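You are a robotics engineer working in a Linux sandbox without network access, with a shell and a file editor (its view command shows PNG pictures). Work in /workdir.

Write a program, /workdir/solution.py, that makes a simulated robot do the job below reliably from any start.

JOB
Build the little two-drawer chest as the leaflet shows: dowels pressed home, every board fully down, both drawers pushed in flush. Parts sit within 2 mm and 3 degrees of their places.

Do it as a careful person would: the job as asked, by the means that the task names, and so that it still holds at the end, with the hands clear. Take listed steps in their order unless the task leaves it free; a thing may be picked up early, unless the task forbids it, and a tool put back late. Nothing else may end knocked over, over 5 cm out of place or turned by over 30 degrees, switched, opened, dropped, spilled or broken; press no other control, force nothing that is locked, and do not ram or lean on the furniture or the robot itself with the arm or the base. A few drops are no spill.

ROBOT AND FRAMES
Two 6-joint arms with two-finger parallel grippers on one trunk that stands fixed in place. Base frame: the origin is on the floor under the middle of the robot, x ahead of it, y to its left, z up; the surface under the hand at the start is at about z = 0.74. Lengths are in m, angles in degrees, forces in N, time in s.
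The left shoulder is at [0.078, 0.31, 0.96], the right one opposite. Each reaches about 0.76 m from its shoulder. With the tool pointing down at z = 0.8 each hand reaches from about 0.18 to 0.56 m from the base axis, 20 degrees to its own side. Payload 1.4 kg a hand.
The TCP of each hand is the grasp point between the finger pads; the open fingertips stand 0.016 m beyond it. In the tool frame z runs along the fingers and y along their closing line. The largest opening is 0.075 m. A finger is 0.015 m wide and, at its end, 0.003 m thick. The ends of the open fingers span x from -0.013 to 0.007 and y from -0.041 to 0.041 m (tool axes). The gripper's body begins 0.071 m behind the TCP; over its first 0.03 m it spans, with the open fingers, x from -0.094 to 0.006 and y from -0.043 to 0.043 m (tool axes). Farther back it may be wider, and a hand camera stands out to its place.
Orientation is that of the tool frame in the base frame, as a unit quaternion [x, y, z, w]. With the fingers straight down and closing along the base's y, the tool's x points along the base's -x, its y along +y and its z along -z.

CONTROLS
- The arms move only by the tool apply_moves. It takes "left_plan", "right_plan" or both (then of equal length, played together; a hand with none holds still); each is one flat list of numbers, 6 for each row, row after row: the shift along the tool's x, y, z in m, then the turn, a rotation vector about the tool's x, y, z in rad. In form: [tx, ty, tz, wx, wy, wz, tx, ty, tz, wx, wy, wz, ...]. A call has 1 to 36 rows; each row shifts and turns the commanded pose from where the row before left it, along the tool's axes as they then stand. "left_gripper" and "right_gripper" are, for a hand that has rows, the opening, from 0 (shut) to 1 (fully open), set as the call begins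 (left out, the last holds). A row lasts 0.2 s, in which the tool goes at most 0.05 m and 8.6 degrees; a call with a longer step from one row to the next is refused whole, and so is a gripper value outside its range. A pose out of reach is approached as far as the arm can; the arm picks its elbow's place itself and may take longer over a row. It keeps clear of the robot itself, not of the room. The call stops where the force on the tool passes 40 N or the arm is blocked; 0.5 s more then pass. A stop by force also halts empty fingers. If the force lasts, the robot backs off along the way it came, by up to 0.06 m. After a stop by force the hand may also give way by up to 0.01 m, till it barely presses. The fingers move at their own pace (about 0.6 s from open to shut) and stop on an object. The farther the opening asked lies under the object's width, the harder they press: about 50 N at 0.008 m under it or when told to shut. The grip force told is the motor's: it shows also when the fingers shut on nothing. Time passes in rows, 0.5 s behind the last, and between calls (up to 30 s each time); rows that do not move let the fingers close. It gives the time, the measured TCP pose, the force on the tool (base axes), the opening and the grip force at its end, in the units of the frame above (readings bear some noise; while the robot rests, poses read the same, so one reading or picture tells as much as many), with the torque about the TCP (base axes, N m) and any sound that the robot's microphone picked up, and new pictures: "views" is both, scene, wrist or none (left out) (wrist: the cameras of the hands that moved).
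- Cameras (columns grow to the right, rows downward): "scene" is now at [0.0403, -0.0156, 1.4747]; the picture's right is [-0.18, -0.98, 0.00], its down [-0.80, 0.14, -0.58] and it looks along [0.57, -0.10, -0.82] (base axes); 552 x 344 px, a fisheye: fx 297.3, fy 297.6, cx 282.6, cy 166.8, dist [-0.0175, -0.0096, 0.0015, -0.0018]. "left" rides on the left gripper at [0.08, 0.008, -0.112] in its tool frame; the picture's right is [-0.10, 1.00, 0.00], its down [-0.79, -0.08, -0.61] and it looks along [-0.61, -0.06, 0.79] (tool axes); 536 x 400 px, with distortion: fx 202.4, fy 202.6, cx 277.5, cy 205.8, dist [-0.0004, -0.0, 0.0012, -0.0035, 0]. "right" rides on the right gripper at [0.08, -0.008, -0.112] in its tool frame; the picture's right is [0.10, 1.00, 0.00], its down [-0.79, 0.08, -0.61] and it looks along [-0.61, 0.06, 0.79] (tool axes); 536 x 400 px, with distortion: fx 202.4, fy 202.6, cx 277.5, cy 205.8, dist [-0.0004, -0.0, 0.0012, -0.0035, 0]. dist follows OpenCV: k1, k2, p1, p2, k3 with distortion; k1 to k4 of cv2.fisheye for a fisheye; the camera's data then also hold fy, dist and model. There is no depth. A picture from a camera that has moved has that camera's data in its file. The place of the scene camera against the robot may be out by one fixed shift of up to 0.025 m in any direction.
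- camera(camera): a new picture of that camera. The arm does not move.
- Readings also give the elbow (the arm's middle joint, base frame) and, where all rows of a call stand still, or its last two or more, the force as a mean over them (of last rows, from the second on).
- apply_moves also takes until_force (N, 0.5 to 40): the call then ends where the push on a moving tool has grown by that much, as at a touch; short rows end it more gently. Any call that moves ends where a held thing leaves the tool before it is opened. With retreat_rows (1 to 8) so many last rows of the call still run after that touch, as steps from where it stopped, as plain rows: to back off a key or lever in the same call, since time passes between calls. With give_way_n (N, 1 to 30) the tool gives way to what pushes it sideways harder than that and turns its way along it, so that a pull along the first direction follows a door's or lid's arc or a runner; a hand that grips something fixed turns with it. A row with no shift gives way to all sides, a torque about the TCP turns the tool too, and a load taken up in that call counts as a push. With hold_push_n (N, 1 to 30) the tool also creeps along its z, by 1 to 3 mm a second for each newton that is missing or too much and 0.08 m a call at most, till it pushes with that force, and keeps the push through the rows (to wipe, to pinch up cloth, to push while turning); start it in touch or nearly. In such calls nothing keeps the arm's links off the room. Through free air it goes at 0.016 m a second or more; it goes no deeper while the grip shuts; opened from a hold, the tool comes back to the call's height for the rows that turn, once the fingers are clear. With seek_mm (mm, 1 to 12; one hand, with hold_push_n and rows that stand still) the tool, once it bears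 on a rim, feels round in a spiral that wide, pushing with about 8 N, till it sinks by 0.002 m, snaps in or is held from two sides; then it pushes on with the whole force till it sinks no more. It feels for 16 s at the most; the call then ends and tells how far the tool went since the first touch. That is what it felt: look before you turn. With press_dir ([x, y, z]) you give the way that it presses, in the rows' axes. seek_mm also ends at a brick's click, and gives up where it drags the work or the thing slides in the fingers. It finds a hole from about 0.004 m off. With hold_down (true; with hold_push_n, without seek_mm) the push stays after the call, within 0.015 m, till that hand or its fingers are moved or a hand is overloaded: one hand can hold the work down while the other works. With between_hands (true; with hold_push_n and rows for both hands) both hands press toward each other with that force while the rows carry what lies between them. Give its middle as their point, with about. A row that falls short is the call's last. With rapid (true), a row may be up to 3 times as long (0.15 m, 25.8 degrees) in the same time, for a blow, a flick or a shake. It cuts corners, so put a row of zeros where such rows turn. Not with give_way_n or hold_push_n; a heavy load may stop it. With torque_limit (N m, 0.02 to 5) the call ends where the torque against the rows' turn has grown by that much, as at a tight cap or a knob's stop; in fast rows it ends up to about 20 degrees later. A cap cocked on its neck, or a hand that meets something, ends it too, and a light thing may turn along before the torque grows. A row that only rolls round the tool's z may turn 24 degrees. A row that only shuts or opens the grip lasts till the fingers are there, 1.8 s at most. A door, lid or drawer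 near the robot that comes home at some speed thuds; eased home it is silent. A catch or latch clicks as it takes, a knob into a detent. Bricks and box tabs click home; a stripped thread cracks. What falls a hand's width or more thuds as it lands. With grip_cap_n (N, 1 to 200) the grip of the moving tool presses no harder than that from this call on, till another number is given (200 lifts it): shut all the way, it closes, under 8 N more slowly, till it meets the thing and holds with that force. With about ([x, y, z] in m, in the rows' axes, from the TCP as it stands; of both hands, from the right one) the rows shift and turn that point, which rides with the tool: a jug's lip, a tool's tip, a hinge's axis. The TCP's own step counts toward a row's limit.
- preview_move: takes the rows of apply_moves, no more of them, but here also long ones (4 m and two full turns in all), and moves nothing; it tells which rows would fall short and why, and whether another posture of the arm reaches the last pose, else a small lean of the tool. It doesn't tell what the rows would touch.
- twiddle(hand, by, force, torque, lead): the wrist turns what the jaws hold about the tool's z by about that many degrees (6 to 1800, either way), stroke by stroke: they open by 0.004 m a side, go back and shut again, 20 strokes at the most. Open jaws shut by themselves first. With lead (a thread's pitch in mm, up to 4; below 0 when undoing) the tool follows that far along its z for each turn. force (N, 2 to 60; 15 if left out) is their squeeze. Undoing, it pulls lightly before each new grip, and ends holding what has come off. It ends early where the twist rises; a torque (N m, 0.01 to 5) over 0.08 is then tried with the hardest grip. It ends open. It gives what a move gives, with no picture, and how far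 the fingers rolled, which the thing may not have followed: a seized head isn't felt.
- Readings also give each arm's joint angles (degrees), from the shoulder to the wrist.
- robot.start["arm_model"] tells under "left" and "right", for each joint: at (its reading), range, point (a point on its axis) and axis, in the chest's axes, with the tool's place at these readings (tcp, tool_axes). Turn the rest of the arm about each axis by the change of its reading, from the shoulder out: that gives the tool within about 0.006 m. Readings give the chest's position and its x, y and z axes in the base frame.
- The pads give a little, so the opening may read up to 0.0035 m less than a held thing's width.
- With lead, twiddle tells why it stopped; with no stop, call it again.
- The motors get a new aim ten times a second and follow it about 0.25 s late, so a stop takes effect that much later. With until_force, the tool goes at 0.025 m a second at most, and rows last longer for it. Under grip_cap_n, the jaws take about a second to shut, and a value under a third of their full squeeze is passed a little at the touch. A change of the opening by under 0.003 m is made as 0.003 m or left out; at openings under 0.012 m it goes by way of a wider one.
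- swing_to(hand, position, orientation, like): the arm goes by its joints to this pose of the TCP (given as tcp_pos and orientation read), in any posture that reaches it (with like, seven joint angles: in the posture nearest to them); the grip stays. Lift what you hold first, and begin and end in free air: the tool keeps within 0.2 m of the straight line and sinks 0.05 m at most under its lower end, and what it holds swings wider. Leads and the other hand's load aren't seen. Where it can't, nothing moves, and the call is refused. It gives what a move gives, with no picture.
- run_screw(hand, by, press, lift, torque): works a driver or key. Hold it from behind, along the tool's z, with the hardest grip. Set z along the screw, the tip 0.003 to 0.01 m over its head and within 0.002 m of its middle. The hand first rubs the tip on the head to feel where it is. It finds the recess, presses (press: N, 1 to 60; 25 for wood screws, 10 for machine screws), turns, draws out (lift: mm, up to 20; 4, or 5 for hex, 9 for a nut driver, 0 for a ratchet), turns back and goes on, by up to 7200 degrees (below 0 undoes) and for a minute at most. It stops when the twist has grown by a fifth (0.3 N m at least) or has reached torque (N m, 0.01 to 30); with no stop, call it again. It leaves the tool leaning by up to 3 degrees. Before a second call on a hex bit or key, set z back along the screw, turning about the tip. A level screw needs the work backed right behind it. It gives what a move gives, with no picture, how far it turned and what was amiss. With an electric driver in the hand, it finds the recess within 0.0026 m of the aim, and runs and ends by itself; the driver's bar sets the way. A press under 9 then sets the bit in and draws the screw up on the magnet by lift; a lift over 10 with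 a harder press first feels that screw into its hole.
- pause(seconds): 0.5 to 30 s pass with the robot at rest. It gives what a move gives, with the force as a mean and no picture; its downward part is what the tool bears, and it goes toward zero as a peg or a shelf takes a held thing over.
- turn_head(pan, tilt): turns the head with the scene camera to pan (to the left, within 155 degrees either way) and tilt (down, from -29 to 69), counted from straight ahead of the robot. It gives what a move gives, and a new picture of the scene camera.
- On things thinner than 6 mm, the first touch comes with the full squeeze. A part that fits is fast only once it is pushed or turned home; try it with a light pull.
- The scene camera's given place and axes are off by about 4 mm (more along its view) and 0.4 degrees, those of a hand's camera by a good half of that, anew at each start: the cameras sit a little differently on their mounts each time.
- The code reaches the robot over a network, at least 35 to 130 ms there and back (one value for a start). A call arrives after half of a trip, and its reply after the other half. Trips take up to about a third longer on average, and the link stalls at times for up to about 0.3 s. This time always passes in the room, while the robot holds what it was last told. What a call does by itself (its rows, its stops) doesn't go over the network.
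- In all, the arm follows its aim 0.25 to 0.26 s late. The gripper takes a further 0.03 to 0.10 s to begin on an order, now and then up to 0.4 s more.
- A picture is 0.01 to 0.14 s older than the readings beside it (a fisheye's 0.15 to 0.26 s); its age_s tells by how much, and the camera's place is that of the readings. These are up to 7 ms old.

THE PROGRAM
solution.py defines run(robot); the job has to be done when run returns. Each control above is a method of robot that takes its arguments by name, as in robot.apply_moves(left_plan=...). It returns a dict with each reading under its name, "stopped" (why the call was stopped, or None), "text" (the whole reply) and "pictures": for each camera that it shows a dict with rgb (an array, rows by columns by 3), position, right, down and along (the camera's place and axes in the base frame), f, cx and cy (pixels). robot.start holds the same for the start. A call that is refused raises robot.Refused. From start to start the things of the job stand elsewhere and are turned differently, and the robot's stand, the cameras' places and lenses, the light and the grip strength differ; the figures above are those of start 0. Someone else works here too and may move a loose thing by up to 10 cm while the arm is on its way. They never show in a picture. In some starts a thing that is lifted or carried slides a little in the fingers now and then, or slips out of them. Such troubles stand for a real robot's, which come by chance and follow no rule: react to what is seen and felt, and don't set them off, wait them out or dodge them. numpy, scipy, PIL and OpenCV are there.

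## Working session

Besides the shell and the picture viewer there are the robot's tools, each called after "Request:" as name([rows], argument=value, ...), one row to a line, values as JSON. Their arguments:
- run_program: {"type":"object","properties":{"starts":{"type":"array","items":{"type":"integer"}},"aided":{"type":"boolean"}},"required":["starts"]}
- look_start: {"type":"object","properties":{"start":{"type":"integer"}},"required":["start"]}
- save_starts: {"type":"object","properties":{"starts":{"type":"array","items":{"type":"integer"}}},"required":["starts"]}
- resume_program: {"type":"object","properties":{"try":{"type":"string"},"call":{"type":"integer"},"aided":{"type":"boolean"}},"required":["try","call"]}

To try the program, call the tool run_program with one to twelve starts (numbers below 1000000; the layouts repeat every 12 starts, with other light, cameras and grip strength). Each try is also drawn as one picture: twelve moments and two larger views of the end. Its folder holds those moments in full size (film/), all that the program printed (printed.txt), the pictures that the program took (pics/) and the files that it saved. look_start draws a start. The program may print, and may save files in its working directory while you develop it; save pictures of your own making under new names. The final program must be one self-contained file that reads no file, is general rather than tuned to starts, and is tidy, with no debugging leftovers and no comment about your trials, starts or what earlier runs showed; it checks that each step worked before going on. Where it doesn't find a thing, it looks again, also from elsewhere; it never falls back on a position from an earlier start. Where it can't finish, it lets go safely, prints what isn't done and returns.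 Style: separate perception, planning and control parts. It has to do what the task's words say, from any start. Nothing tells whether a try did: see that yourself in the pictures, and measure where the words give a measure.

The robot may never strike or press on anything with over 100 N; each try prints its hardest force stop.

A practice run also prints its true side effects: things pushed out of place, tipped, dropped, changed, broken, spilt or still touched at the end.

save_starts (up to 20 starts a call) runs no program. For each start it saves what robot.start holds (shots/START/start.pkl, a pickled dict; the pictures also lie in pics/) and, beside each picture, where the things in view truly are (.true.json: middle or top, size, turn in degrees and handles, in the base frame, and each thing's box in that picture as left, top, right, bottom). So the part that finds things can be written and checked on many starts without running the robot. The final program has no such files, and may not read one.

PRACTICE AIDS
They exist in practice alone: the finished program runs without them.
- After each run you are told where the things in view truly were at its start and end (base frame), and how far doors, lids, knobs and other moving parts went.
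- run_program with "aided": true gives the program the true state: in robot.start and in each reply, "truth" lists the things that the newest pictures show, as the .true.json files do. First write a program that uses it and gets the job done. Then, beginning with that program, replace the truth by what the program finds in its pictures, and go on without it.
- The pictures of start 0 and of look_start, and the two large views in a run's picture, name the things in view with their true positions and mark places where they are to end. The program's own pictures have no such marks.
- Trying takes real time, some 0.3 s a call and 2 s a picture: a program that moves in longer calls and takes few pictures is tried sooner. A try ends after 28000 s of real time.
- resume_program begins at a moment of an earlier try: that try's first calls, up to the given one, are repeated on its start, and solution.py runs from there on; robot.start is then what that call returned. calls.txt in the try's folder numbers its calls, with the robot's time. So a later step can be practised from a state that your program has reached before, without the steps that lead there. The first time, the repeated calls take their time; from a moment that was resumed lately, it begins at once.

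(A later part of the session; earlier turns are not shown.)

```bash
cd /workdir; cat src/m_carcass.py src/n_drawers.py src/z_job.py src/zz_run.py
```

```text
# ======================================================================================
# The job: partition, sides, back and top
# ======================================================================================

# Places on the chest are given in its frame.
BACK_PLACES = [pose((0.057, 0, PLINTH_TOP * MM), rot_z(turn * DEG)) for turn in (-90, 90)]
TOP_PLACE = pose((0, 0, (PLINTH_TOP + 75) * MM))
BACK_FEET = np.array([[-0.1245, 0, 0], [0.1245, 0, 0]])
SEATED = spread(0.5, 0.5, 2, 0.6, 1, 0.25)


def back_way(goal):
    return np.array([raised(goal, 0.075), goal])


class Carcass:
    """Puts up the boards of the chest."""

    def __init__(self, bench):
        self.bench, self.survey, self.rig, self.world, self.plan = bench, bench.survey, bench.rig, bench.world, bench.plan
        self.chest = self.world.chest

    def stand(self, upright):
        """Stands the partition or a side on its two dowels."""
        place = pose(np.array([0, UPRIGHTS[upright.name][2], PLINTH_TOP]) * MM)
        if not upright.hand and not upright.base:
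            stages = [self.world.top.pose @ pose((-0.01, y, 0.015), rot_z(turn * DEG))
                      for y in (-0.06, -0.03, 0, 0.03, 0.06) for turn in range(-135, 136, 15)]
            self.bench.fetch(upright, UPRIGHT_GRIPS, [self.chest.pose @ place], stages=stages)
        if upright.hand:
            self.mount(upright, place, 0.019)
        self.approve(upright, place)

    def fit_back(self):
        """Slides the back down the grooves of the sides."""
        back = self.world.back
        if not back.hand and not back.base:
            self.take_back(back)
        if back.hand:
            self.thread(back, max(BACK_PLACES, key=lambda place: self.plan.ease(
                back.hand, back_way(self.chest.pose @ place) @ inverse(back.grip), 0.01).sum()))
        self.approve(back, max(BACK_PLACES, key=lambda place: place[:3, 0] @ back.pose[:3, 0]))

    def take_back(self, back):
        """Takes up the back with the hand that is to fit it, or with the other one, which passes it on."""
        ways = [back_way(self.chest.pose @ place) for place in BACK_PLACES]
        direct = best_of([self.plan.either(BACK_GRIPS, [back.pose, *way], [back]) for way in ways])
        first, last = self.plan.relay('left', back, BACK_GRIPS, ways[0])
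        if last and first.score / 3 + last.score - 0.5 > direct.score:
            self.bench.take(back, first)
            self.bench.pass_on(back, last)
        elif direct:
            self.bench.take(back, direct)
        else:
            raise Trouble('no hand can bring the back to its place')

    def lower(self, part, place, height, step):
        """Aims a held part at a height over its place, and tells how much higher it has stayed."""
        self.rig.glide(part.hand, self.chest.pose @ raised(place, height) @ inverse(part.grip), step)
        return part.pose[2, 3] - place[2, 3] - height

    def thread(self, back, place):
        """Sets the held back on the sides, behind their grooves, draws it forward until it drops in, and lowers it."""
        hand, landing = back.hand, shifted(place, (0.005, 0, 0.075))
        self.bench.bring(back, self.chest.pose @ raised(landing, 0.02))
        self.survey.watch(back, [self.chest.pose @ place])
        self.bench.hover(back, self.chest, raised(landing, 0.004))
        self.lower(back, landing, -0.004, 0.003)
        self.rig.shove(hand, -0.018 * self.chest.pose[:3, 0], 0.001)
        self.rig.relax(hand)
        self.lower(back, place, 0.062, 0.003)
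        self.chest.stir(1)
        self.bench.check_hold(back)
        if apply(back.pose, BACK_FEET)[:, 2].max() > place[2, 3] + 0.07:
            self.rig.relax(hand)
            self.rig.rise(hand, 0.035)
            raise Trouble('the back has not found its grooves')
        for height in (0.045, 0.025, 0.008):
            if self.lower(back, place, height, 0.004) > 0.006:
                break
        self.rig.press(hand, 8, rows=20)
        self.leave(back, place, 0.075)

    def cap(self):
        """Puts the top on the six pins, and presses on it where it is high."""
        top = self.world.top
        if not top.hand and not top.base:
            self.bench.fetch(top, TOP_GRIPS, [self.chest.pose @ raised(TOP_PLACE, height) for height in (0.012, 0)])
        if top.hand:
            self.mount(top, TOP_PLACE, 0.0097)
        spots = np.array([(-0.006, y, 0.015) for y in (-0.11, 0, 0.11)])
        for _ in range(4):
            if not 0.0016 < self.misfit(top, TOP_PLACE) < 0.007:
                break
            self.bench.push_down(max(apply(top.pose, spots), key=lambda spot: spot[2]), 25)
            top.doubt(SEATED)
        self.approve(top, TOP_PLACE)

    def mount(self, part, place, pegs):
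        """Lowers a held board onto pegs that stand out so far, and presses it down."""
        hand = part.hand
        self.bench.bring(part, self.chest.pose @ raised(place, pegs + 0.02))
        self.survey.watch(part, [self.chest.pose @ place])
        for _ in range(3):
            self.bench.hover(part, self.chest, raised(place, pegs + 0.0025))
            if self.lower(part, place, pegs - 0.008, 0.002) < 0.0035:
                self.rig.press(hand, 12, rows=20)
                return self.leave(part, place, pegs)
            self.rig.relax(hand)
            self.rig.rise(hand, 0.008)
            self.chest.stir(0.7)
            self.bench.check_hold(part)
        raise Trouble(f'the {part.name} has not found its pegs')

    def leave(self, part, place, guided):
        """Lets go of a board that is guided over so long a way to its place, and looks at it."""
        hand = part.hand
        self.rig.relax(hand)
        self.rig.release(hand, self.rig.arms[hand].width + 0.012)
        part.base, part.pose = self.chest, self.chest.pose @ raised(place, np.clip(part.pose[2, 3] - place[2, 3], 0, guided))
        part.doubt(SEATED)
        self.rig.rise(hand, 0.04)
        self.rig.look(hand)

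    def misfit(self, part, place):
        """Measures how far a mounted board is from being fully down; infinite if it is beside its place."""
        if not any(self.survey.inspect(part) for _ in range(3)):
            part.base, part.lost = None, True
            raise Trouble(f'the {part.name} does not show on the chest')
        corners = part.shell(1.0)
        off = apply(inverse(self.chest.pose) @ part.pose, corners) - apply(place, corners)
        return off[:, 2].max() if np.abs(off[:, :2]).max() < 0.004 else np.inf

    def approve(self, part, place):
        """Counts a mounted board as part of the chest if it is fully down; else it is to be taken up again."""
        if not any(self.misfit(part, place) < 0.0016 for _ in range(3)):
            part.base = None
            raise Trouble(f'the {part.name} is not fully down')
        self.chest.join(part, place)


# ======================================================================================
# The job: the drawers
# ======================================================================================

CHEST_FRONT, BAY_Y, BAY_HALF = -0.0675, 0.06375, 0.0557
DRAWER_REAR = (0.119, 0, 0.03)
DRAWER_EDGES = np.array([[0, side * BAY_HALF, 0.045] for side in (-1, 1)])
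IN_BAY = spread(3, 0.8, 0.2, 0.1, 0.1, 0.7)


def flush(bay):
    return pose((CHEST_FRONT, bay, PLINTH_TOP * MM))


class Drawers:
    """Slides the drawers into the chest and pushes them flush."""

    def __init__(self, bench):
        self.bench, self.survey, self.rig, self.world, self.plan = bench, bench.survey, bench.rig, bench.world, bench.plan
        self.chest, self.empty, self.bay = self.world.chest, [-BAY_Y, BAY_Y], None

    def way_in(self, bay):
        """A drawer's places, in the chest's frame, on its way over the rail in front and into a bay."""
        rail = (RAILS[1] * MM - self.chest.pose[0, 3]) / MM
        way = [(-195, 28, 2), (-175, 28, 2), (-153, 28, 2), (rail + 6, 27, 2), (rail + 14, 18.5, 0.5), (-99, 17.5, 0)]
        return np.array([pose((x * MM, bay, z * MM), rot_y(dip * DEG)) for x, z, dip in way])

    def advance(self):
        """Does the next thing toward one more drawer in its bay."""
        drawers = [drawer for drawer in self.world.drawers if not drawer.home]
        drawer = next((drawer for drawer in drawers if drawer.hand or drawer.base), None)
        if drawer is None:
            self.take_next(drawers)
        elif drawer.hand:
            self.slide_in(drawer)
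        else:
            self.close(drawer)

    def take_next(self, drawers):
        if not drawers:
            self.survey.relocate()
            raise Trouble('a drawer is missing')
        goals = {bay: self.chest.pose @ self.way_in(bay)[[0, -1]] for bay in self.empty}

        def worth(pair):
            drawer, bay = pair
            direct = self.plan.either(FRONT_GRIPS, [drawer.pose, *goals[bay]], [drawer]).score
            return max(direct, self.plan.either(DRAWER_GRIPS, [drawer.pose], [drawer]).score / 3 - 5)

        drawer, self.bay = max(itertools.product(drawers, self.empty), key=worth)
        self.bench.fetch(drawer, FRONT_GRIPS, goals[self.bay], DRAWER_GRIPS, drawer_places(0.03, np.arange(-90, 91, 30) * DEG))

    def slide_in(self, drawer):
        hand, chest, way = drawer.hand, self.chest, self.way_in(self.bay)
        self.bench.bring(drawer, chest.pose @ shifted(way[0], (-0.008, 0, 0.02)))
        self.survey.watch(drawer, chest.pose @ way[[0, -1]])
        self.bench.hover(drawer, chest, way[0], DRAWER_REAR, chest.pose[:3, 0], 0.0007, 0.6 * DEG)
        for place in way[1:]:
            self.rig.glide(hand, chest.pose @ place @ inverse(drawer.grip), 0.004)
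            if (inverse(chest.pose) @ drawer.pose)[0, 3] < place[0, 3] - 0.007:
                self.rig.glide(hand, chest.pose @ way[0] @ inverse(drawer.grip), 0.004)
                chest.stir(1.5)
                raise Trouble('the drawer has caught on its way in')
        self.rig.relax(hand)
        self.rig.release(hand, self.rig.arms[hand].width + 0.008)
        depth = (inverse(chest.pose) @ drawer.pose)[0, 3]
        drawer.base, drawer.pose = chest, chest.pose @ pose((depth, self.bay, PLINTH_TOP * MM))
        drawer.doubt(IN_BAY)
        self.rig.rise(hand, 0.045)
        self.rig.look(hand)

    def close(self, drawer):
        """Measures how far a drawer stands out of its bay, and pushes it unless it is flush."""
        if not any(self.survey.inspect(drawer) for _ in range(3)):
            drawer.base, drawer.lost = None, True
            raise Trouble('the drawer does not show in its bay')
        proud = CHEST_FRONT - apply(inverse(self.chest.pose) @ drawer.pose, DRAWER_EDGES)[:, 0]
        if proud.mean() > 0.0009:
            self.push(drawer, proud)
        elif proud.mean() < -0.0012:
            self.pull(drawer)
        else:
            self.empty.remove(self.bay)
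            self.chest.join(drawer, flush(self.bay))

    def push(self, drawer, proud):
        """Pushes on the drawer's edge that stands out most, until the fingers meet the board beside it."""
        chest, out = self.chest, proud.max()
        places = [chest.pose @ pose((-gap, 0, 0)) for gap in (0.008, out + 0.01)]
        choices = [self.plan.either(front_touches(point), places, [drawer]) for point in apply(flush(self.bay), DRAWER_EDGES)]
        choice = choices[np.argmax([choice.score for choice in choices] + 2000 * proud)]
        if not choice:
            raise Trouble('no hand can push the drawer')
        hand, ahead = choice.hand, chest.pose[:3, 0]
        self.rig.go(hand, chest.pose @ shifted(choice.tool, (-out - 0.015, 0, 0.01)), 0.0)
        self.bench.line_up(hand, lambda: chest.pose @ choice.tool, out + 0.008, way=-ahead, within=0.0012)
        tool = chest.pose @ choice.tool
        if out > 0.008:
            self.rig.glide(hand, shifted(tool, -0.005 * ahead), 0.004)
            self.rig.settle(hand, shifted(tool, -0.004 * ahead), within=0.0012, tries=2, way=ahead)
        self.rig.glide(hand, tool, 0.002, force=3 * ahead)
        self.rig.relax(hand)
        self.rig.glide(hand, shifted(tool, (-0.025, 0, 0.02)))
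        drawer.pose = chest.pose @ flush(self.bay)
        drawer.doubt(IN_BAY)
        chest.stir(1)

    def pull(self, drawer):
        """Draws a drawer that has gone in too far out again by its knob."""
        choice = self.plan.either(KNOB_GRIPS, [drawer.pose, shifted(drawer.pose, (-0.012, 0, 0))], [drawer])
        if not choice:
            raise Trouble('no hand can pull the drawer')
        hand, back = choice.hand, -0.012 * self.chest.pose[:3, 0]
        self.rig.go(hand, raised(drawer.pose @ choice.tool, 0.035), choice.opening)
        self.bench.line_up(hand, lambda: drawer.pose @ choice.tool, 0.02, within=0.0012)
        self.rig.glide(hand, drawer.pose @ choice.tool)
        self.bench.grip(hand, choice.width)
        self.rig.glide(hand, shifted(drawer.pose @ choice.tool, back), 0.003)
        self.rig.relax(hand)
        self.rig.release(hand, choice.opening)
        drawer.pose = shifted(drawer.pose, back)
        drawer.doubt(IN_BAY)
        self.rig.rise(hand, 0.035)


# ======================================================================================
# The job as a whole
# ======================================================================================

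WORK_DISTANCE, LONGEST_PULL = 0.37, 0.17


class Job:
    def __init__(self, robot):
        self.world = World()
        self.rig = Rig(robot, self.world)
        self.survey = Survey(self.rig)
        self.bench = Bench(self.survey)
        self.dowelling, self.carcass, self.drawers = Dowelling(self.bench), Carcass(self.bench), Drawers(self.bench)
        self.origin = None

    def persist(self, step, done, setbacks=6, rounds=12):
        """Repeats a step until it is done, and sets things straight after each trouble."""
        for _ in range(rounds):
            if done():
                return
            try:
                if any(part.lost for part in self.world.parts() if not part.hand):
                    self.survey.relocate()
                step()
            except Trouble:
                setbacks -= 1
                if setbacks < 0:
                    raise
                self.recover()
        if not done():
            raise Trouble('the step makes no headway')

    def recover(self):
        """Frees the hands, the empty ones first, and finds out what has become of their loads."""
        for hand in sorted(HANDS, key=lambda hand: bool(self.world.load(hand))):
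            arm, load = self.rig.arms[hand], self.world.load(hand)
            if load and arm.width < 0.001:
                self.write_off(load)
            with contextlib.suppress(Trouble):
                self.rig.relax(hand)
                if not self.world.load(hand) and arm.gripping:
                    self.rig.set_fingers(hand, arm.width + 0.01)
                if self.rig.plan.space(hand).clearance(self.rig.tool(hand), arm.width) < 0.01:
                    self.rig.glide(hand, self.rig.plan.withdrawal(hand))

    def write_off(self, load):
        """Notes that a part has fallen from the fingers."""
        load.hand = None
        if load in self.world.dowels:
            self.world.dowels.remove(load)
        else:
            load.rest(self.rig.plan.landing_level(load))
            load.lost = True

    def next_stop(self, goal):
        """The pose nearest to a goal to which the hands can slide the work board with one hold; None if that is hardly a move."""
        here = self.rig.cal.board()
        distance = np.linalg.norm((goal - here)[:2, 3])
        for length in np.arange(distance, 0.014, -0.006):
            place = blend(here, goal, length / distance)
            if all(self.rig.plan.handle(hand, inverse(here) @ place).score > -4 for hand in HANDS):
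                return place
        return None

    def slide_board(self, goal):
        self.persist(lambda: self.bench.slide_board(self.next_stop(goal)), lambda: self.next_stop(goal) is None, 3, 6)

    def draw_board_near(self):
        self.origin = self.rig.cal.board() if self.origin is None else self.origin
        self.slide_board(shifted(self.origin, [-min(self.origin[0, 3] - WORK_DISTANCE, LONGEST_PULL), 0, 0]))

    def set_dowels(self):
        self.persist(self.dowelling.advance, lambda: not self.dowelling.empty, 14, 90)

    def stand_uprights(self):
        for upright in self.world.uprights:
            self.persist(lambda: self.carcass.stand(upright), lambda: upright.home)

    def fit_back(self):
        self.draw_board_near()
        self.persist(self.carcass.fit_back, lambda: self.world.back.home)

    def put_top_on(self):
        self.persist(self.carcass.cap, lambda: self.world.top.home)

    def slide_drawers_in(self):
        self.persist(self.drawers.advance, lambda: not self.drawers.empty, 8, 30)

    def put_board_back(self):
        if self.origin is not None:
            self.slide_board(self.origin)

    def leave_safely(self):
        """Puts down whatever the hands still hold."""
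        for hand in HANDS:
            with contextlib.suppress(Trouble):
                load = self.world.load(hand)
                if load in self.world.dowels:
                    self.dowelling.lay_out(load)
                elif load:
                    self.bench.set_down(load, load.taken_from)


def run(robot):
    job = Job(robot)
    steps = [('finding the parts', job.survey.begin), ('drawing the work board near', job.draw_board_near),
             ('the dowels', job.set_dowels), ('the partition and the sides', job.stand_uprights), ('the back', job.fit_back),
             ('the top', job.put_top_on), ('the drawers', job.slide_drawers_in)]
    for index, (_, step) in enumerate(steps):
        try:
            step()
        except Trouble as trouble:
            print(f'Stopped: {trouble}.  Not done:', ', '.join(name for name, _ in steps[index:]))
            job.leave_safely()
            break
    try:
        job.put_board_back()
    except Trouble as trouble:
        print(f'Stopped: {trouble}.  Not done: putting the work board back')
    with contextlib.suppress(Trouble):
        job.rig.park(*HANDS)
```

```bash
cd /workdir; cat dev/ed.py dev/hooks.py dev/y3.py dev/mk.sh dev/mk_all.sh dev/env.py; wc -l dev/*.py | tail -60
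```

```text
def sub(f,a,b):
    f='/workdir/'+f; s=open(f).read(); assert a in s,(f,a); open(f,'w').write(s.replace(a,b,1))
def cut(f,a,b,new):
    f='/workdir/'+f; s=open(f).read(); i=s.index(a); j=s.index(b,i) if b else len(s); open(f,'w').write(s[:i]+new+s[j:])
import glob as _g
for _f in _g.glob('/workdir/src/[a-z]_*.py'): globals()[_f.split('/')[-1][0].upper()]='src/'+_f.split('/')[-1]
def show(d): return mm(d.pose[:3,3])
def pose_txt(T): return mm(T[:3,3]),(rotvec(T[:3,:3])/DEG).round(1).tolist()
def rel(s,p): return pose_txt(inverse(s.world.chest.pose)@p.pose)
def hooks():
    for n in ('lay_out','hand_over','insert','drive'):
        wrap(Dowelling,n,before=lambda s,*a,n=n:say('==',n,*[(d.hand,mm(d.grip[:3,3]),d.grip[:3,2].round(2).tolist(),mm(s.overlap(d))) for d in a[:1]],*a[1:2]))
    for n in ('pick','nudge'):
        wrap(Dowelling,n,before=lambda s,d,c,*a,n=n:say('==',n,show(d),true_of(d)[0],c.hand,round(c.score,1),*a,'known',len(s.world.loose_dowels()),'empty',len(s.empty)))
    wrap(Survey,'find_dowels',lambda s,r,*a,**k:say('dowels',[(show(d),true_of(d)[0]) for d in s.world.loose_dowels()]))
    wrap(Rig,'set_fingers',lambda s,r,h,o,**k:say('fingers',h[0],mm(o),mm(r),'tip',mm(apply(s.tool(h),TIP_MIDDLE))))
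    wrap(Rig,'press',lambda s,r,h,*a,**k:say('press',h[0],a,r,P.force[h],mm(apply(s.tool(h),TIP_MIDDLE)),[pose_txt(d.pose) for d in s.world.parts() if d.hand]))
    wrap(Bench,'take',before=lambda s,p,c:say('== take',p.name,pose_txt(p.pose),true_of(p),c.hand,round(c.score,1),mm(c.tool[:3,3]),c.tool[:3,2].round(2)))
    wrap(Bench,'pass_on',before=lambda s,p,c:say('== pass_on',p.name,c.hand,round(c.score,1),mm(c.tool[:3,3]),c.tool[:3,2].round(2)))
    wrap(Bench,'set_down',before=lambda s,p,T:say('== set_down',p.name,pose_txt(T)))
    wrap(Bench,'hover',lambda s,r,p,*a,**k:say('hover',p.name,rel(s,p),true_of(p),'q',(s.rig.arms[p.hand].q/DEG).round().tolist()))
    wrap(Bench,'push_down',before=lambda s,p,f:say('== push_down',mm(p),f))
    wrap(Carcass,'misfit',lambda s,r,p,*a:say('== misfit',p.name,mm(r),rel(s,p),true_of(p),'chest',pose_txt(s.chest.pose),true_of(s.chest)))
    wrap(Carcass,'lower',lambda s,r,p,pl,h,*a:say('lower',p.name,mm(h),'stays',mm(r),rel(s,p),P.force[p.hand]))
    wrap(Planner,'vantage',lambda s,r,h,p,*a:say('vantage',h[0],p.name,mm(r[1]),r[0] is not None and mm((r[0]@inverse(s.cal.fingers[h]))[:3,3])))
    wrap(Survey,'relocate',lambda s,r:say('== relocated',[(p.name,pose_txt(p.pose)) for p in s.world.drawers+[s.world.top]]),lambda s:say('== relocate',[p.name for p in s.world.parts() if p.lost]))
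    wrap(Drawers,'push',before=lambda s,p,proud:say('== push',mm(proud),rel(s,p),true_of(p),true_of(s.chest)))
    wrap(Drawers,'pull',before=lambda s,p:say('== pull',rel(s,p),true_of(p),true_of(s.chest)))
    wrap(Chest,'join',before=lambda s,p,T:say('== join',p.name,pose_txt(inverse(s.pose)@p.pose),true_of(p),pose_txt(s.pose),true_of(s)))
    wrap(Bench,'move_aside',before=lambda s,p,g:say('== move_aside',p.name,pose_txt(p.pose)))
    wrap(Bench,'slide_board',lambda s,r,g:say('== slid',mm(g[:2,3]),mm(s.cal.board()[:2,3]),true_board() is not None and pose_txt(true_board())))
    wrap(Rig,'shove',lambda s,r,h,*a:say('shove',mm(a[0]),[pose_txt(d.pose) for d in s.world.parts() if d.hand]))
    wrap(Rig,'glide',lambda s,r,h,*a,**k:[say('glide',d.name,pose_txt(d.pose),P.force[h]) for d in s.world.parts() if d.hand==h and d.name in ('drawer',) and len(a)>1 and a[1]<0.005])
    wrap(Job,'next_stop',lambda s,r,g:say('next_stop',mm(g[:2,3]),r is not None and mm(r[:2,3]),[round(s.rig.plan.handle(h,np.eye(4)).score,1) for h in HANDS]))
    wrap(Job,'recover',before=lambda s:say('== recover'))
def stages(robot,names,ck=None):
    instrument(robot); hooks(); name=''
    try:
        job=load(ck) if ck else Job(P)
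        if not ck: job.survey.begin()
        for name in names:
            (getattr(job,name) if isinstance(name,str) else lambda:name(job))(); name=getattr(name,'__name__',name); keep(job,name); print(name,P.n,round(P.t),end='; ')
    except Exception: say(traceback.format_exc()); print('FAILED',name,traceback.format_exc()[-200:])
    finally: finish()
def run(robot): stages(robot,['draw_board_near','set_dowels','stand_uprights','fit_back','put_top_on','slide_drawers_in','put_board_back',lambda j:j.rig.park(*HANDS)])
#!/bin/bash
# usage: mk.sh files... : dev build of solution.py
cd /workdir; cat src/[a-z]_*.py dev/dbg.py dev/probe.py dev/hooks.py "$@" > solution.py; python3 -m py_compile solution.py
#!/bin/bash
cd /workdir; dev/mk.sh dev/y3.py; (timeout 570 python3 dev/mock.py 0 1 2 3 4 5 > /tmp/m1.txt 2>&1 & timeout 570 python3 dev/mock.py 6 7 8 9 10 11 > /tmp/m2.txt 2>&1; wait); cat /tmp/m1.txt /tmp/m2.txt | grep -v '^ \|^$' | sed 's/draw_board_near/near/;s/set_dowels/dow/;s/stand_uprights/up/;s/slide_drawers_in/drw/;s/put_//g' | cut -c1-200
import glob as _g
for _f in sorted(_g.glob('/workdir/src/[a-z]_*.py'))+['/workdir/dev/dbg.py']: exec(compile(open(_f).read(),_f,'exec'))
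    70 dev/mock.py
    10 dev/mock2.py
    13 dev/mont.py
    70 dev/probe.py
    14 dev/replay.py
    14 dev/ser.py
    24 dev/stiff.py
    14 dev/t1.py
    16 dev/t10.py
     8 dev/t11.py
    12 dev/t12.py
    49 dev/t13.py
     7 dev/t14.py
    18 dev/t2.py
    30 dev/t20.py
    17 dev/t21.py
    15 dev/t22.py
    27 dev/t23.py
    31 dev/t24.py
     9 dev/t25.py
    15 dev/t26.py
    24 dev/t27.py
    37 dev/t28.py
     4 dev/t29.py
    17 dev/t3.py
    11 dev/t30.py
    20 dev/t31.py
    17 dev/t32.py
    14 dev/t33.py
    11 dev/t34.py
    22 dev/t35.py
    19 dev/t36.py
    32 dev/t37.py
    11 dev/t38.py
    13 dev/t39.py
    31 dev/t4.py
    17 dev/t40.py
    17 dev/t41.py
    18 dev/t42.py
    14 dev/t43.py
    20 dev/t44.py
    23 dev/t45.py
    28 dev/t5.py
     7 dev/t6.py
    27 dev/t7.py
    21 dev/t8.py
    23 dev/t9.py
     5 dev/view.py
    17 dev/x1.py
    22 dev/x2.py
    30 dev/x3.py
    35 dev/x4.py
    29 dev/x5.py
    16 dev/x6.py
    28 dev/x7.py
    12 dev/x8.py
    15 dev/y1.py
    23 dev/y2.py
     1 dev/y3.py
  1950 total
```

```bash
cd /workdir; cat dev/dbg.py dev/probe.py dev/mock.py; cat dev/lay.py; python3 dev/lay.py
```

```text
import pickle,sys,os,glob,time
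np.set_printoptions(precision=4, suppress=True, linewidth=200)
def overlay(pic,sc=2,crop=None,txt=''):
    im=cv2.resize(np.clip(pic.rgb,0,255).astype(np.uint8)[...,::-1],None,fx=sc,fy=sc,interpolation=cv2.INTER_CUBIC)
    o=getattr(pic,'outline',None)
    if o is not None:
        for px,t in zip(o.pixels,o.trust):
            a,b=((px+0.5)*sc-0.5)*16; cv2.line(im,tuple(a.astype(int)),tuple(b.astype(int)),(0,255,0) if t>0.4 else (0,0,255),1,cv2.LINE_AA,4)
    if pic.hand: im=im[::-1,::-1].copy()
    if crop: x,y,w,h=[int(c*sc) for c in crop]; im=im[y:y+h,x:x+w].copy()
    cv2.putText(im,txt,(5,15),0,0.5,(0,255,255),1)
    return im
def montage(ims,cols,out='/tmp/a.png'):
    H=max(i.shape[0] for i in ims);W=max(i.shape[1] for i in ims)
    ims=[cv2.copyMakeBorder(i,0,H-i.shape[0],0,W-i.shape[1],0) for i in ims]
    while len(ims)%cols: ims.append(np.zeros_like(ims[0]))
    cv2.imwrite(out,np.vstack([np.hstack(ims[r:r+cols]) for r in range(0,len(ims),cols)]))
def truth_board(L):
    tb=[t for e in L for t in e[2].get('truth',[]) if 'plinth' in t['name']][0]
    return pose([tb['centre'][0],tb['centre'][1],0.749],rot_z((tb['yaw']+90)*DEG))@pose([-0.085,0,0])
def load_log(run):
    L=pickle.load(open(f'runs/{run}/log.pkl','rb'))
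    for c in ('left','right','scene'):
        files=sorted(glob.glob(f'runs/{run}/pics/*_{c}.png'),key=lambda f:int(os.path.basename(f).split('_')[0])); ps=[e[2]['pictures'][c] for e in L if c in e[2].get('pictures',{})]
        for p,f in zip(ps,files if len(files)==len(ps) else files[len(files)-len(ps):]): p['file']=f
    return L
def with_rgb(run,i,r):
    r=dict(r); r['pictures']={c:dict(p,rgb=cv2.imread(p['file'])[...,::-1]) for c,p in r.get('pictures',{}).items()}; return r
class Replay:
    def __init__(s,run): s.run=run; s.L=load_log(run); s.i=0; s.start=with_rgb(run,0,s.L[0][2])
    def __getattr__(s,name):
        def f(**k):
            s.i+=1; assert s.L[s.i][0]==name,(s.i,name,s.L[s.i][0]); return with_rgb(s.run,s.i,s.L[s.i][2])
        return f
def scatter(x,y,c,xl,yl,title,n=300):
    im=np.full((n,n,3),255,np.uint8); f=lambda v,l:((np.asarray(v)-l[0])/(l[1]-l[0])*n).astype(int)
    cv2.line(im,(int(f(0,xl)),0),(int(f(0,xl)),n),(200,200,200)); cv2.line(im,(0,n-int(f(0,yl))),(n,n-int(f(0,yl))),(200,200,200))
    col=cv2.applyColorMap(np.clip((c-c.min())/(np.ptp(c)+1e-9)*255,0,255).astype(np.uint8)[:,None],cv2.COLORMAP_JET)[:,0]
    for a,b,k in zip(f(x,xl),f(y,yl),col): cv2.circle(im,(int(a),n-int(b)),1,k.tolist(),-1)
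    cv2.putText(im,f'{title} {xl}{yl}',(3,12),0,0.36,(0,0,0),1); cv2.rectangle(im,(0,0),(n-1,n-1),(0,0,0)); return im
import types,traceback
def register():
    m=types.ModuleType(Part.__module__); m.__dict__.update(globals()); sys.modules[Part.__module__]=m
def strip(r):
    o=dict(r); o.pop('text',None)
    if 'pictures' in o: o['pictures']={c:{k:v for k,v in p.items() if k!='rgb'} for c,p in o['pictures'].items()}
    return o
LOGF=None
def say(*a):
    global LOGF
    LOGF=LOGF or open('log.txt','a'); print(f'[{P.n} {P.t:.0f}s]',*a,file=LOGF,flush=True)
class Probe:
    def __init__(s,robot): s.robot=robot; s.start=robot.start; s.Refused=robot.Refused; s.n=0; s.t=0; s.log=[('start',{},strip(s.start))]; s.truth={}; s.note(s.start); s.looks=0
    def note(s,r):
        s.t=r.get('t',s.t); s.force={h:np.round(r.get(h+'_wrist_force',[0,0,0])).astype(int).tolist() for h in HANDS}
        if 'truth' in r: s.truth=r['truth']
    def __getattr__(s,name):
        if name.startswith('__'): raise AttributeError(name)
        def f(**k):
            s.n+=1; r=getattr(s.robot,name)(**k); s.log.append((name,k,strip(r))); s.note(r)
            odd={a:b for a,b in r.items() if a=='heard' or ' hand' in a or 'went since' in a or (a=='stopped' and b)}
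            if odd: say('  !',odd)
            return r
        return f
class Pk(pickle.Pickler):
    def persistent_id(s,o): return 'robot' if isinstance(o,Probe) else None
class Un(pickle.Unpickler):
    def persistent_id(s,o): return None
    def persistent_load(s,i): return P
def keep(job,name):
    register(); f=open(name+'.ck','wb'); Pk(f).dump((job,P.n)); f.close(); say('checkpoint',name)
def load(name):
    register(); job,P.n=Un(open('/workdir/runs/'+name+'.ck','rb')).load(); return job
def mm(v): return (np.asarray(v)*1e3).round(1).tolist()
def true_board():
    tb=[t for t in P.truth if 'work board' in t['name']]
    if tb: P.B=pose([tb[0]['centre'][0],tb[0]['centre'][1],0.749],rot_z((tb[0]['yaw']+90)*DEG))
    return P.__dict__.get('B')
def true_of(part):
    B=true_board(); key=part.name.split()[-1].replace('chest','plinth'); ts=[t for t in P.truth if key in t['name']]
    if B is None or not ts: return None,
    cs=[apply(inverse(B),t['centre']) for t in ts]; i=int(np.argmin([np.linalg.norm(c-part.pose[:3,3]) for c in cs]))
    return mm(cs[i]),float(round(ts[i]['yaw']-heading(B)/DEG+90,1)),ts[i]['tilt']
def wrap(cls,name,after=None,before=None):
    f=getattr(cls,name)
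    def g(self,*a,**k):
        if before: before(self,*a,**k)
        r=f(self,*a,**k)
        if after: after(self,r,*a,**k)
        return r
    setattr(cls,name,g)
def after_look(rig,r,*hands):
    os.makedirs('ov',exist_ok=True)
    for p in r[0]:
        cv2.imwrite(f'ov/{P.n:04d}_{p.hand[0]}.jpg',overlay(p,2,txt=f'{P.n} {p.hand}'),[1,88])
    c=r[0][0].counts; tr=[(int((p.outline.trust>0.4).sum()),len(p.outline.trust)) for p in r[0]]
    say('look',''.join(h[0] for h in hands),tr,'unseen',[(p.name,c[p]) for p in c if c[p][0]>=10 and p not in r[1]],*[('held',c[p],mm(p.grip[:3,3]),p.grip[:3,2].round(2).tolist()) for p in c if p.hand])
def after_settle(rig,r,hand,goal,point=TIP_MIDDLE,*a,**k): say('settle',hand[0],mm(apply(rig.tool(hand),point)-apply(goal,point)))
_seek=seek
def seek(pictures,part,others):
    r=_seek(pictures,part,others)
    if r is not None: say('  stray',part.name,pictures[0].counts[part],mm(r[:3,3]-part.pose[:3,3]),round(np.linalg.norm(step_between(r,part.pose)[3:])/DEG,1))
    return r
def trouble_init(self,*a): Exception.__init__(self,*a); say('TROUBLE',*a)
def instrument(robot):
    global P
    P=Probe(robot); wrap(Rig,'look',after_look); wrap(Rig,'settle',after_settle); Trouble.__init__=trouble_init
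    return P
def finish():
    pickle.dump(P.log,open('log.pkl','wb')); print('calls',P.n,'t',P.t,'cpu',round(time.process_time()))
# usage: python3 dev/mock.py layouts... : runs solution.py (dev build) against a kinematic stand-in
import sys,os,pickle
exec(compile(open('/workdir/solution.py').read(),'/workdir/solution.py','exec'))
LAY=pickle.load(open('/tmp/lay.pkl','rb'))
class Mock:
    class Refused(Exception): pass
    def __init__(s,st):
        s.B,s.T,A,s.seats=LAY[st]; s.q={h:A[h]['q'] for h in HANDS}; s.w={h:0.075 for h in HANDS}; s.t=0; s.shut=0.006; s.sink=0.012
        s.start=s.reply(); s.start['pictures']={h:s.pic(h) for h in HANDS}
    def pic(s,h):
        T=forward(s.q[h],h)@s.seats[h]
        return dict(rgb=np.zeros((400,536,3),np.uint8),f=202,cx=277,cy=205,position=T[:3,3],right=T[:3,0],down=T[:3,1],along=T[:3,2])
    def reply(s):
        r={'t':s.t,'stopped':None,'truth':[]}
        for h in HANDS:
            pl,_,T=chain(s.q[h],h); q=s.q[h]/DEG; sd=-1 if h=='left' else 1
            r.update({h+'_tcp_pos':T[:3,3],h+'_orientation':Rotation.from_matrix(T[:3,:3]).as_quat(),h+'_elbow':pl[2],h+'_width':s.w[h],h+'_wrist_force':[0,0,0],h+'_grasp_force':0,
              h+'_joint angles':[sd*q[0],q[1],0,q[2],q[3],sd*q[4]+90,sd*q[5]]})
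        return r
    def apply_moves(s,**k):
        out={}
        for h in HANDS:
            if h+'_plan' in k:
                rows=np.reshape(k[h+'_plan'],(-1,6)); T=forward(s.q[h],h)
                assert 1<=len(rows)<=36 and np.all(np.isfinite(rows)),rows
                if np.linalg.norm(rows[:,:3],axis=1).max()>0.05 or np.linalg.norm(rows[:,3:],axis=1).max()>8.6*DEG: raise s.Refused('long row')
                if 'hold_push_n' in k: rows=np.vstack([rows,np.r_[np.array(k['press_dir'])*s.sink,0,0,0]]); out['heard']='snap'
                for row in rows:
                    T=T@step_pose(row); q=backward(T,h)
                    if joint_room(q)<-4.5*DEG or apply(T,np.array([[.1,y,-.138] for y in (-.022,.022)]))[:,0].min()<0.155 and 0.1<abs(T[1,3])<0.45: out[h+' hand out of reach']=str(q/DEG); break
                    s.q[h]=q
                if h+'_gripper' in k: s.w[h]=k[h+'_gripper']*0.075 or s.shut
        s.t+=0.2*len(rows)+0.6; return {**s.reply(),**out}
    def swing_to(s,**k): s.t+=0.8; return s.reply()
    def pause(s,seconds): s.t+=seconds; return s.reply()
def m_begin(sv):
    r=P.robot; w=sv.world; sv.cal.set_board(r.B,0,0); w.room=make_room(r.B[0,3])
    sv.rig.follow({h:np.linspace(sv.rig.arms[h].q,parked(h),8)[1:] for h in HANDS},0.04)
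    for t in r.T:
        if 'drawer' in t['name']: w.drawers.append(make_drawer(inverse(r.B)@pose([*t['centre'][:2],0.749],rot_z((t['yaw']+90)*DEG))@pose([-0.0495,0,0])))
def m_find(sv,*a,**k):
    r=P.robot
    for t in r.T:
        if 'dowel' in t['name'] and not t.get('given'):
            t['given']=1; T=pose(t['centre'],rot_z((t['yaw']+90)*DEG)@rot_y(np.pi/2*(t['tilt']>45))); table=t['foot_top_z'][0]<0.747
            T[2,3]=0.744 if table else 0.753 if t['tilt']>45 else T[2,3]
            sv.world.dowels.append(make_dowel(inverse(sv.cal.board() if table else r.B)@T))
def m_look(rig,*hands):
    rig.hold_still(*hands); return [None],rig.world.parts()
def m_grip(b,hand,*widths): 
    P.robot.shut=widths[0]-0.001
    if len(widths)==2 and abs(P.robot.dowel.pose[:3,2]@b.rig.tool(hand)[:3,1])>0.9: P.robot.shut=0.028
wrap(Dowelling,'clamp',before=lambda s,h,d:setattr(P.robot,'dowel',d))
def m_nudged(dw,r,d,push):
    d.pose=shifted(d.pose,NUDGE*unit(push.tool[:3,0]*[1,1,0]))
    if d not in dw.world.dowels: dw.world.dowels.append(d)
wrap(Dowelling,'nudge',m_nudged); wrap(Carcass,'mount',before=lambda s,p,g,pegs:setattr(P.robot,'sink',pegs-0.008))
wrap(Carcass,'thread',before=lambda s,*a:setattr(P.robot,'sink',0.008))
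wrap(Carcass,'misfit',before=lambda s,p,g,*a:setattr(p,'pose',s.chest.pose@g))
after_look=lambda *a:None
_course=Rig.course; Rig.course=lambda s,h,g,force=0,**k:_course(s,h,g,**k)
Survey.begin=m_begin; Survey.find_dowels=m_find; Survey.update_dowels=lambda *a:None; Rig.look=m_look; wrap(Bench,'grip',before=m_grip)
if os.path.exists('/workdir/dev/mock2.py'): exec(open('/workdir/dev/mock2.py').read())
keep=lambda *a:None; true_board=lambda:P.robot.B
for st in map(int,sys.argv[1:]):
    sys.stdout.flush()
    if os.fork()==0:
        os.makedirs(f'/tmp/mock{st}',exist_ok=True); os.chdir(f'/tmp/mock{st}'); os.system('rm -f log.txt'); print('layout',st,end=': ')
        run(Mock(st)); sys.stdout.flush(); os._exit(0)
    os.wait()
exec(open('dev/env.py').read())
import collections
S=collections.defaultdict(list)
for r in sorted(glob.glob('runs/*_start*')):
    k=int(r.split('start')[1])
    if not os.path.exists(r+'/log.pkl'): continue
    try: L=pickle.load(open(r+'/log.pkl','rb'))
    except Exception: continue
    ds=[];B=None;dr=[]
    for e in L[:34]:
        for t in e[2].get('truth',[]):
            if 'work board' in t['name'] and B is None: B=pose([t['centre'][0],t['centre'][1],0.749],rot_z((t['yaw']+90)*DEG))
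            if 'dowel' in t['name'] and 'holder' not in t['name'] and all(np.linalg.norm(np.array(t['centre'])-d[0])>0.006 for d in ds): ds.append((np.array(t['centre']),t['yaw'],t['tilt']))
    if B is not None and ds: S[k%12].append((r,B,ds))
for k in sorted(S):
    for r,B,ds in sorted(S[k],key=lambda e:-len(e[2]))[:2]:
        print(k,r[5:],'board',B[:2,3].round(3),round(heading(B)/DEG),len(ds),sorted([(apply(inverse(B),d[0])*1e3).round().astype(int).tolist() for d in ds]),'far',[ (round(min(np.linalg.norm((d[0]-s)[:2]) for s in SHOULDER.values()),3),d[1]) for d in ds if min(np.linalg.norm((d[0]-s)[:2]) for s in SHOULDER.values())>0.58])
0 008_start0 board [0.535 0.015] 0 8 [[-75, -204, 4], [-42, -154, 4], [-25, -158, 4], [-16, -147, 4], [-1, -151, 4], [135, -201, 4], [174, -202, 4], [202, -141, -5]] far [(np.float64(0.659), 15.0), (np.float64(0.621), -4.0), (np.float64(0.699), 5.0)]
0 003_start0 board [0.535 0.015] 0 6 [[-75, -204, 4], [-25, -158, 4], [-1, -151, 4], [135, -201, 4], [174, -202, 4], [202, -141, -5]] far [(np.float64(0.659), 15.0), (np.float64(0.621), -4.0), (np.float64(0.699), 5.0)]
1 009_start1 board [0.5 0.1] 0 6 [[-123, -153, 4], [-115, -207, 4], [-55, -207, 4], [-13, -82, 4], [1, -35, 4], [198, -80, -5]] far [(np.float64(0.697), 135.0)]
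1 010_start1 board [0.5 0.1] 0 6 [[-123, -153, 4], [-115, -207, 4], [-55, -207, 4], [-13, -82, 4], [1, -35, 4], [198, -80, -5]] far [(np.float64(0.697), 135.0)]
2 010_start2 board [0.5 0.2] 0 5 [[-63, -202, 4], [-20, -178, 18], [-12, -49, 4], [80, -147, 4], [192, -176, -5]] far [(np.float64(0.69), -9.0)]
3 009_start15 board [0.515 0.041] 0 6 [[-119, -154, 4], [-58, -220, 4], [-7, -209, 4], [0, -24, 4], [133, -180, 4], [176, -146, 4]] far [(np.float64(0.66), 167.0), (np.float64(0.61), 43.0)]
3 009_start3 board [0.515 0.041] 0 6 [[-119, -154, 4], [-58, -220, 4], [-7, -209, 4], [0, -24, 4], [133, -180, 4], [176, -146, 4]] far [(np.float64(0.66), 167.0), (np.float64(0.61), 43.0)]
4 010_start4 board [0.499 0.196] 1 6 [[-105, -209, 4], [-66, -208, 4], [-28, -155, 4], [-11, -71, 4], [179, -251, 4], [201, -144, -5]] far [(np.float64(0.687), -166.0), (np.float64(0.67), -100.0)]
4 027_start76 board [0.499 0.196] 1 6 [[-105, -209, 4], [-66, -208, 4], [-28, -155, 4], [-11, -71, 4], [179, -251, 4], [201, -144, -5]] far [(np.float64(0.687), -166.0), (np.float64(0.67), -100.0)]
5 010_start5 board [0.512 0.157] -1 6 [[-101, -178, 18], [-21, -205, 4], [-13, -132, 4], [-13, -85, 4], [77, -201, 4], [179, -143, 4]] far [(np.float64(0.584), 76.0), (np.float64(0.691), 151.0)]
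5 024_start53 board [0.512 0.157] -1 6 [[-101, -178, 18], [-21, -205, 4], [-13, -132, 4], [-13, -85, 4], [77, -201, 4], [179, -143, 4]] far [(np.float64(0.584), 76.0), (np.float64(0.691), 151.0)]
6 010_start6 board [ 0.503 -0.045] -2 6 [[-78, -152, 4], [-12, -107, 4], [-4, -21, 4], [39, -150, 4], [169, -57, 4], [187, -216, 1]] far [(np.float64(0.623), -33.0), (np.float64(0.64), -117.0)]
6 013_start6 board [ 0.503 -0.045] -2 6 [[-78, -152, 4], [-12, -107, 4], [-4, -21, 4], [39, -150, 4], [169, -57, 4], [187, -216, 1]] far [(np.float64(0.623), -33.0), (np.float64(0.64), -117.0)]
7 010_start7 board [0.486 0.167] 1 6 [[-95, -210, 4], [-73, -200, 4], [-53, -158, 4], [-5, -113, 4], [170, -176, 4], [191, -53, -5]] far [(np.float64(0.645), 14.0), (np.float64(0.667), -97.0)]
8 010_start8 board [ 0.515 -0.01 ] -1 6 [[-82, -207, 4], [-9, -106, 4], [-3, -51, 4], [85, -152, 4], [116, -155, 4], [140, -216, 4]] far [(np.float64(0.583), 60.0), (np.float64(0.595), 146.0)]
8 025_start68 board [ 0.515 -0.01 ] -1 6 [[-82, -207, 4], [-9, -105, 4], [-3, -51, 4], [85, -152, 4], [116, -155, 4], [140, -215, 4]] far [(np.float64(0.583), 60.0), (np.float64(0.595), 147.0)]
9 010_start9 board [0.5 0.1] 0 6 [[-58, -148, 4], [-22, -149, 4], [-8, -118, 4], [22, -203, 4], [85, -156, 4], [197, -251, -5]] far [(np.float64(0.654), 45.0)]
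10 014_start10 board [ 0.5  -0.05] 0 11 [[-84, -151, 4], [-60, -178, 18], [-53, -177, 88], [-13, -30, 4], [-2, -227, 4], [39, -128, 31], [44, -129, 43], [49, -128, 96], [57, -242, 4], [58, -125, 21], [207, -83, -5]] far [(np.float64(0.668), -21.0)]
10 015_start22 board [ 0.5  -0.05] 0 10 [[-84, -151, 4], [-60, -178, 18], [-58, -177, 82], [-13, -30, 4], [-2, -227, 4], [40, -83, 31], [45, -82, 41], [52, -79, 48], [57, -242, 4], [207, -83, -5]] far [(np.float64(0.668), -21.0)]
11 010_start11 board [ 0.55 -0.05] 0 6 [[-100, -155, 4], [0, -86, 4], [2, -206, 4], [6, -154, 4], [153, -179, 4], [193, -77, -5]] far [(np.float64(0.647), -54.0), (np.float64(0.705), 2.0)]
11 020_start35 board [ 0.55 -0.05] 0 6 [[-100, -155, 4], [0, -86, 4], [2, -206, 4], [6, -154, 4], [153, -179, 4], [193, -77, -5]] far [(np.float64(0.647), -54.0), (np.float64(0.705), 2.0)]
```

```bash
cd /workdir; cat dev/lg.sh; dev/lg.sh 027_start76 1025 1050 '.' 170 | cut -c1-190; echo; dev/lg.sh 027_start78 660 740 'take|pass_on|hover|lower|shove|TROUBLE' 200 | head -30
```

```text
#!/bin/bash
# usage: lg.sh RUN from to [regex] [width]
awk -v a=$2 -v b=$3 '{n=substr($1,2)+0} /^\[/ && n>=a && n<=b' /workdir/runs/$1/log.txt | grep -E "${4:-.}" | sed -E "s/np.float64//g;s/ unseen \[\]//;s/, /,/g;s/\.0([],])/\1/g;s/; the commanded pose is now the measured one//g;s/the (left|right) tool went since the first touch/went/;s/,'stopped in row [0-9]+ \((left|right) hand\)': '[^']*'//;s/it sank and bears again,or is held from two sides/SANK/;s/stopped in row/row/;s/^\[([0-9]+) [0-9]+s\]/\1/" | cut -c1-${5:-190}
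1026 settle l [-0.2,0.1,-0.2]
1027 look l [(162,212),(202,231)] ('held',(184,122),[11.5,-4.1,68.3],[-0.21,0,-0.98])
1034 settle l [0.1,0.3,-1]
1035 look l [(161,210),(200,230)] ('held',(184,123),[11.5,-4,68.2],[-0.21,-0,-0.98])
1035 hover drawer ([-195,63.6,27.7],[-0.2,2.3,-0]) ([-59,63,62],1,2) q [-10,1,134,43,14,79]
1036 glide drawer ([-91.2,62.3,26.9],[-0,1.9,0.2]) [-2,-1,-2]
1037 glide drawer ([-66.9,64,26.5],[0.4,1.7,0]) [-3,-1,-3]
1038 glide drawer ([-46.3,63.6,25.7],[0.3,1.8,0.2]) [-1,0,-2]
1039 glide drawer ([-46.6,63.5,23.1],[0.2,1.9,0.3]) [-2,1,23]
1040 glide drawer ([-83,60.1,24.5],[-0.1,-3.5,0.2]) [5,1,1]
1040 TROUBLE the drawer has caught on its way in
1040 == recover
1046 look l [(171,204)] ('held',(114,83),[11.5,-4.5,68.4],[-0.21,0.01,-0.98])
1046 vantage r drawer 1.3 [-0.6,-247.6,164.7]
1049 look l [(173,207),(101,118)] ('held',(144,106),[11.5,-4.5,68.3],[-0.21,0.01,-0.98])

674 == take back ([0,323,-0.1],[-0.1,-0.1,-0]) ([-0.9,322.4,37],90,0) left -1.8 [-65.8,0,70.7] [ 0.21  0.   -0.98]
683 == pass_on back right -3.2 [72.8,-0,67.3] [-0.64  0.   -0.77]
712 hover back ([62.1,-0.5,96.4],[-0.1,-0.1,-90]) ([149.9,5.9,133],1,0) q [13,45,60,63,-38,-63]
713 lower back -4.0 stays 4.4 ([59.9,5,91.7],[0.8,1.3,-89.9]) [4,0,8]
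714 shove [-18,-0.2,-0.1] [([143.7,13.7,94.3],[3.9,-0.5,-88.9])]
716 lower back 62.0 stays 10.2 ([58.9,7.2,88.6],[2,1,-89.8]) [-5,0,2]
719 TROUBLE the back has not found its grooves
```

```bash
cd /workdir; for r in 027_start76 027_start82; do dev/lg.sh $r 780 1120 'hover drawer|glide drawer|TROUBLE|join' 130; echo; done | cut -c1-130
```

```text
802 == join back ([57.1,0,17.2],[-0.2,0.2,-89.9]) ([143,0,54],0,0) ([86.2,-0.8,0.4],[0.1,-0.3,-0]) ([86,0,8],0,0)
833 == join top ([-0.3,-0.4,92.2],[0,0,-0]) ([85,-1,113],0,0) ([86.1,-0.5,0.4],[0,-0.4,-0.1]) ([86,0,8],0,0)
860 hover drawer ([-194.8,-63.4,27.9],[0.1,1.8,-0.5]) ([-58,-65,62],0,1) q [-42,17,115,47,3,49]
861 glide drawer ([-98.6,-63,28.4],[0.4,3.4,-1.1]) [-7,3,2]
862 glide drawer ([-99.7,-66.6,26.4],[-0.4,-0,-0.3]) [2,-1,-2]
862 TROUBLE the drawer has caught on its way in
879 hover drawer ([-193.8,-64.7,27.8],[-0.2,2.1,0.1]) ([-57,-66,62],1,2) q [-41,18,115,48,3,49]
880 glide drawer ([-99.3,-63.1,27.8],[0.3,3.1,1.2]) [-6,0,3]
881 glide drawer ([-101.8,-63.6,26.6],[0.5,0.4,-0.8]) [4,-2,-2]
881 TROUBLE the drawer has caught on its way in
902 hover drawer ([-195.1,-64.4,27.8],[-0.1,2,0]) ([-58,-66,62],1,2) q [-42,17,115,48,3,48]
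903 glide drawer ([-99,-61.2,27.7],[0.5,3.3,1.1]) [-6,-1,4]
904 glide drawer ([-104.4,-62.8,27.9],[0.6,0.7,-0.6]) [4,-2,-2]
904 TROUBLE the drawer has caught on its way in
917 hover drawer ([-194.1,-63.6,28],[-0.1,2.1,-0.1]) ([-57,-64,63],0,2) q [-41,17,115,48,3,49]
918 glide drawer ([-98.7,-61.3,28.5],[0.3,2.9,0.6]) [-7,0,1]
919 glide drawer ([-103.1,-63.2,27],[0.4,1,-0.9]) [3,-2,-2]
919 TROUBLE the drawer has caught on its way in
939 hover drawer ([-194.4,-64.1,27.8],[-0.1,1.7,0.2]) ([-57,-64,62],1,1) q [-42,17,117,46,2,48]
940 glide drawer ([-100.8,-61.5,28.8],[0.5,3.3,1.5]) [-7,0,5]
941 glide drawer ([-103.9,-63.7,26.8],[0.3,0.6,-0.6]) [2,-2,-2]
941 TROUBLE the drawer has caught on its way in
959 hover drawer ([-195.4,-64.5,27.9],[-0.1,2,0]) ([-59,-65,62],0,2) q [-41,17,115,48,3,49]
960 glide drawer ([-90.9,-64.2,28],[0.1,1.7,0.5]) [-3,2,-1]
961 glide drawer ([-67.6,-62.8,26.9],[0.1,1.7,0]) [-2,2,-1]
962 glide drawer ([-42.8,-64.3,26.7],[0,1.7,0.1]) [-3,1,-1]
963 glide drawer ([-38.2,-63.5,18.5],[0,0.6,-0.3]) [0,0,3]
964 glide drawer ([-17.8,-62.1,17.8],[0.5,0.4,-0.3]) [-4,1,2]
986 == join drawer ([-68.2,-64,16.9],[0.1,0.1,0.8]) ([67,-64,53],2,0) ([85.8,-0.9,0.6],[0,-0.4,0]) ([86,0,8],0,0)
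1003 hover drawer ([-202.9,-245.5,4.9],[-0.3,0.5,-60.2]) ([-91,-289,41],-60,1) q [37,31,102,48,13,96]
1004 glide drawer ([-117.9,-247.5,-1],[-0.6,0.1,-60.6]) [-4,0,7]
1035 hover drawer ([-195,63.6,27.7],[-0.2,2.3,-0]) ([-59,63,62],1,2) q [-10,1,134,43,14,79]
1036 glide drawer ([-91.2,62.3,26.9],[-0,1.9,0.2]) [-2,-1,-2]
1037 glide drawer ([-66.9,64,26.5],[0.4,1.7,0]) [-3,-1,-3]
1038 glide drawer ([-46.3,63.6,25.7],[0.3,1.8,0.2]) [-1,0,-2]
1039 glide drawer ([-46.6,63.5,23.1],[0.2,1.9,0.3]) [-2,1,23]
1040 glide drawer ([-83,60.1,24.5],[-0.1,-3.5,0.2]) [5,1,1]
1040 TROUBLE the drawer has caught on its way in
1057 hover drawer ([-193.3,63.4,27.5],[-0.1,1.5,-0]) ([-58,62,62],1,1) q [-10,1,135,42,13,79]
1058 glide drawer ([-91.4,63.2,27.2],[0.2,1.9,0.5]) [-2,-1,-1]
1059 glide drawer ([-68.4,63.8,27],[0.1,1.5,-0]) [-3,0,-1]
1060 glide drawer ([-44.1,63.2,26.8],[0.1,1.6,-0.1]) [-2,-1,-2]
1061 glide drawer ([-34.6,62.7,17.7],[-0,-0.3,-0]) [-1,0,0]
1062 glide drawer ([-14.3,63.2,17.2],[0.1,-0.1,-0]) [-4,0,-1]
1087 == join drawer ([-67.6,62.9,16.5],[-0.1,-0.2,-0.3]) ([68,63,53],1,0) ([86.1,-0.2,0.6],[0,-0.6,0.1]) ([86,0,8],0,0)

782 TROUBLE right hand out of reach,approached as far as the arm can
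784 TROUBLE right hand out of reach,approached as far as the arm can
786 TROUBLE swing_to was refused: it found no way there; nothing moved
788 TROUBLE right hand out of reach,approached as far as the arm can
789 TROUBLE swing_to was refused: it found no way there; nothing moved
790 TROUBLE right hand out of reach,approached as far as the arm can
792 TROUBLE swing_to was refused: it found no way there; nothing moved
794 TROUBLE right hand out of reach,approached as far as the arm can
795 TROUBLE swing_to was refused: it found no way there; nothing moved
796 TROUBLE right hand out of reach,approached as far as the arm can
798 TROUBLE swing_to was refused: it found no way there; nothing moved
800 TROUBLE right hand out of reach,approached as far as the arm can
829 == join drawer ([-68,63.7,17.1],[0.1,-0.2,0.4]) ([67.8,64.4,53],0,0) ([85.7,-0,0.3],[0,-0,-0.4]) ([86.1,0,8],0,0)
846 TROUBLE row 9 (right hand): the force on the tool passed its limit at 42 N (the readings are from after the stop)
872 TROUBLE row 5 (right hand): the force on the tool passed its limit at 42 N (the readings are from after the stop)
898 TROUBLE row 9 (right hand): the force on the tool passed its limit at 45 N (the readings are from after the stop)
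923 TROUBLE row 7 (right hand): the force on the tool passed its limit at 40 N (the readings are from after the stop)
```

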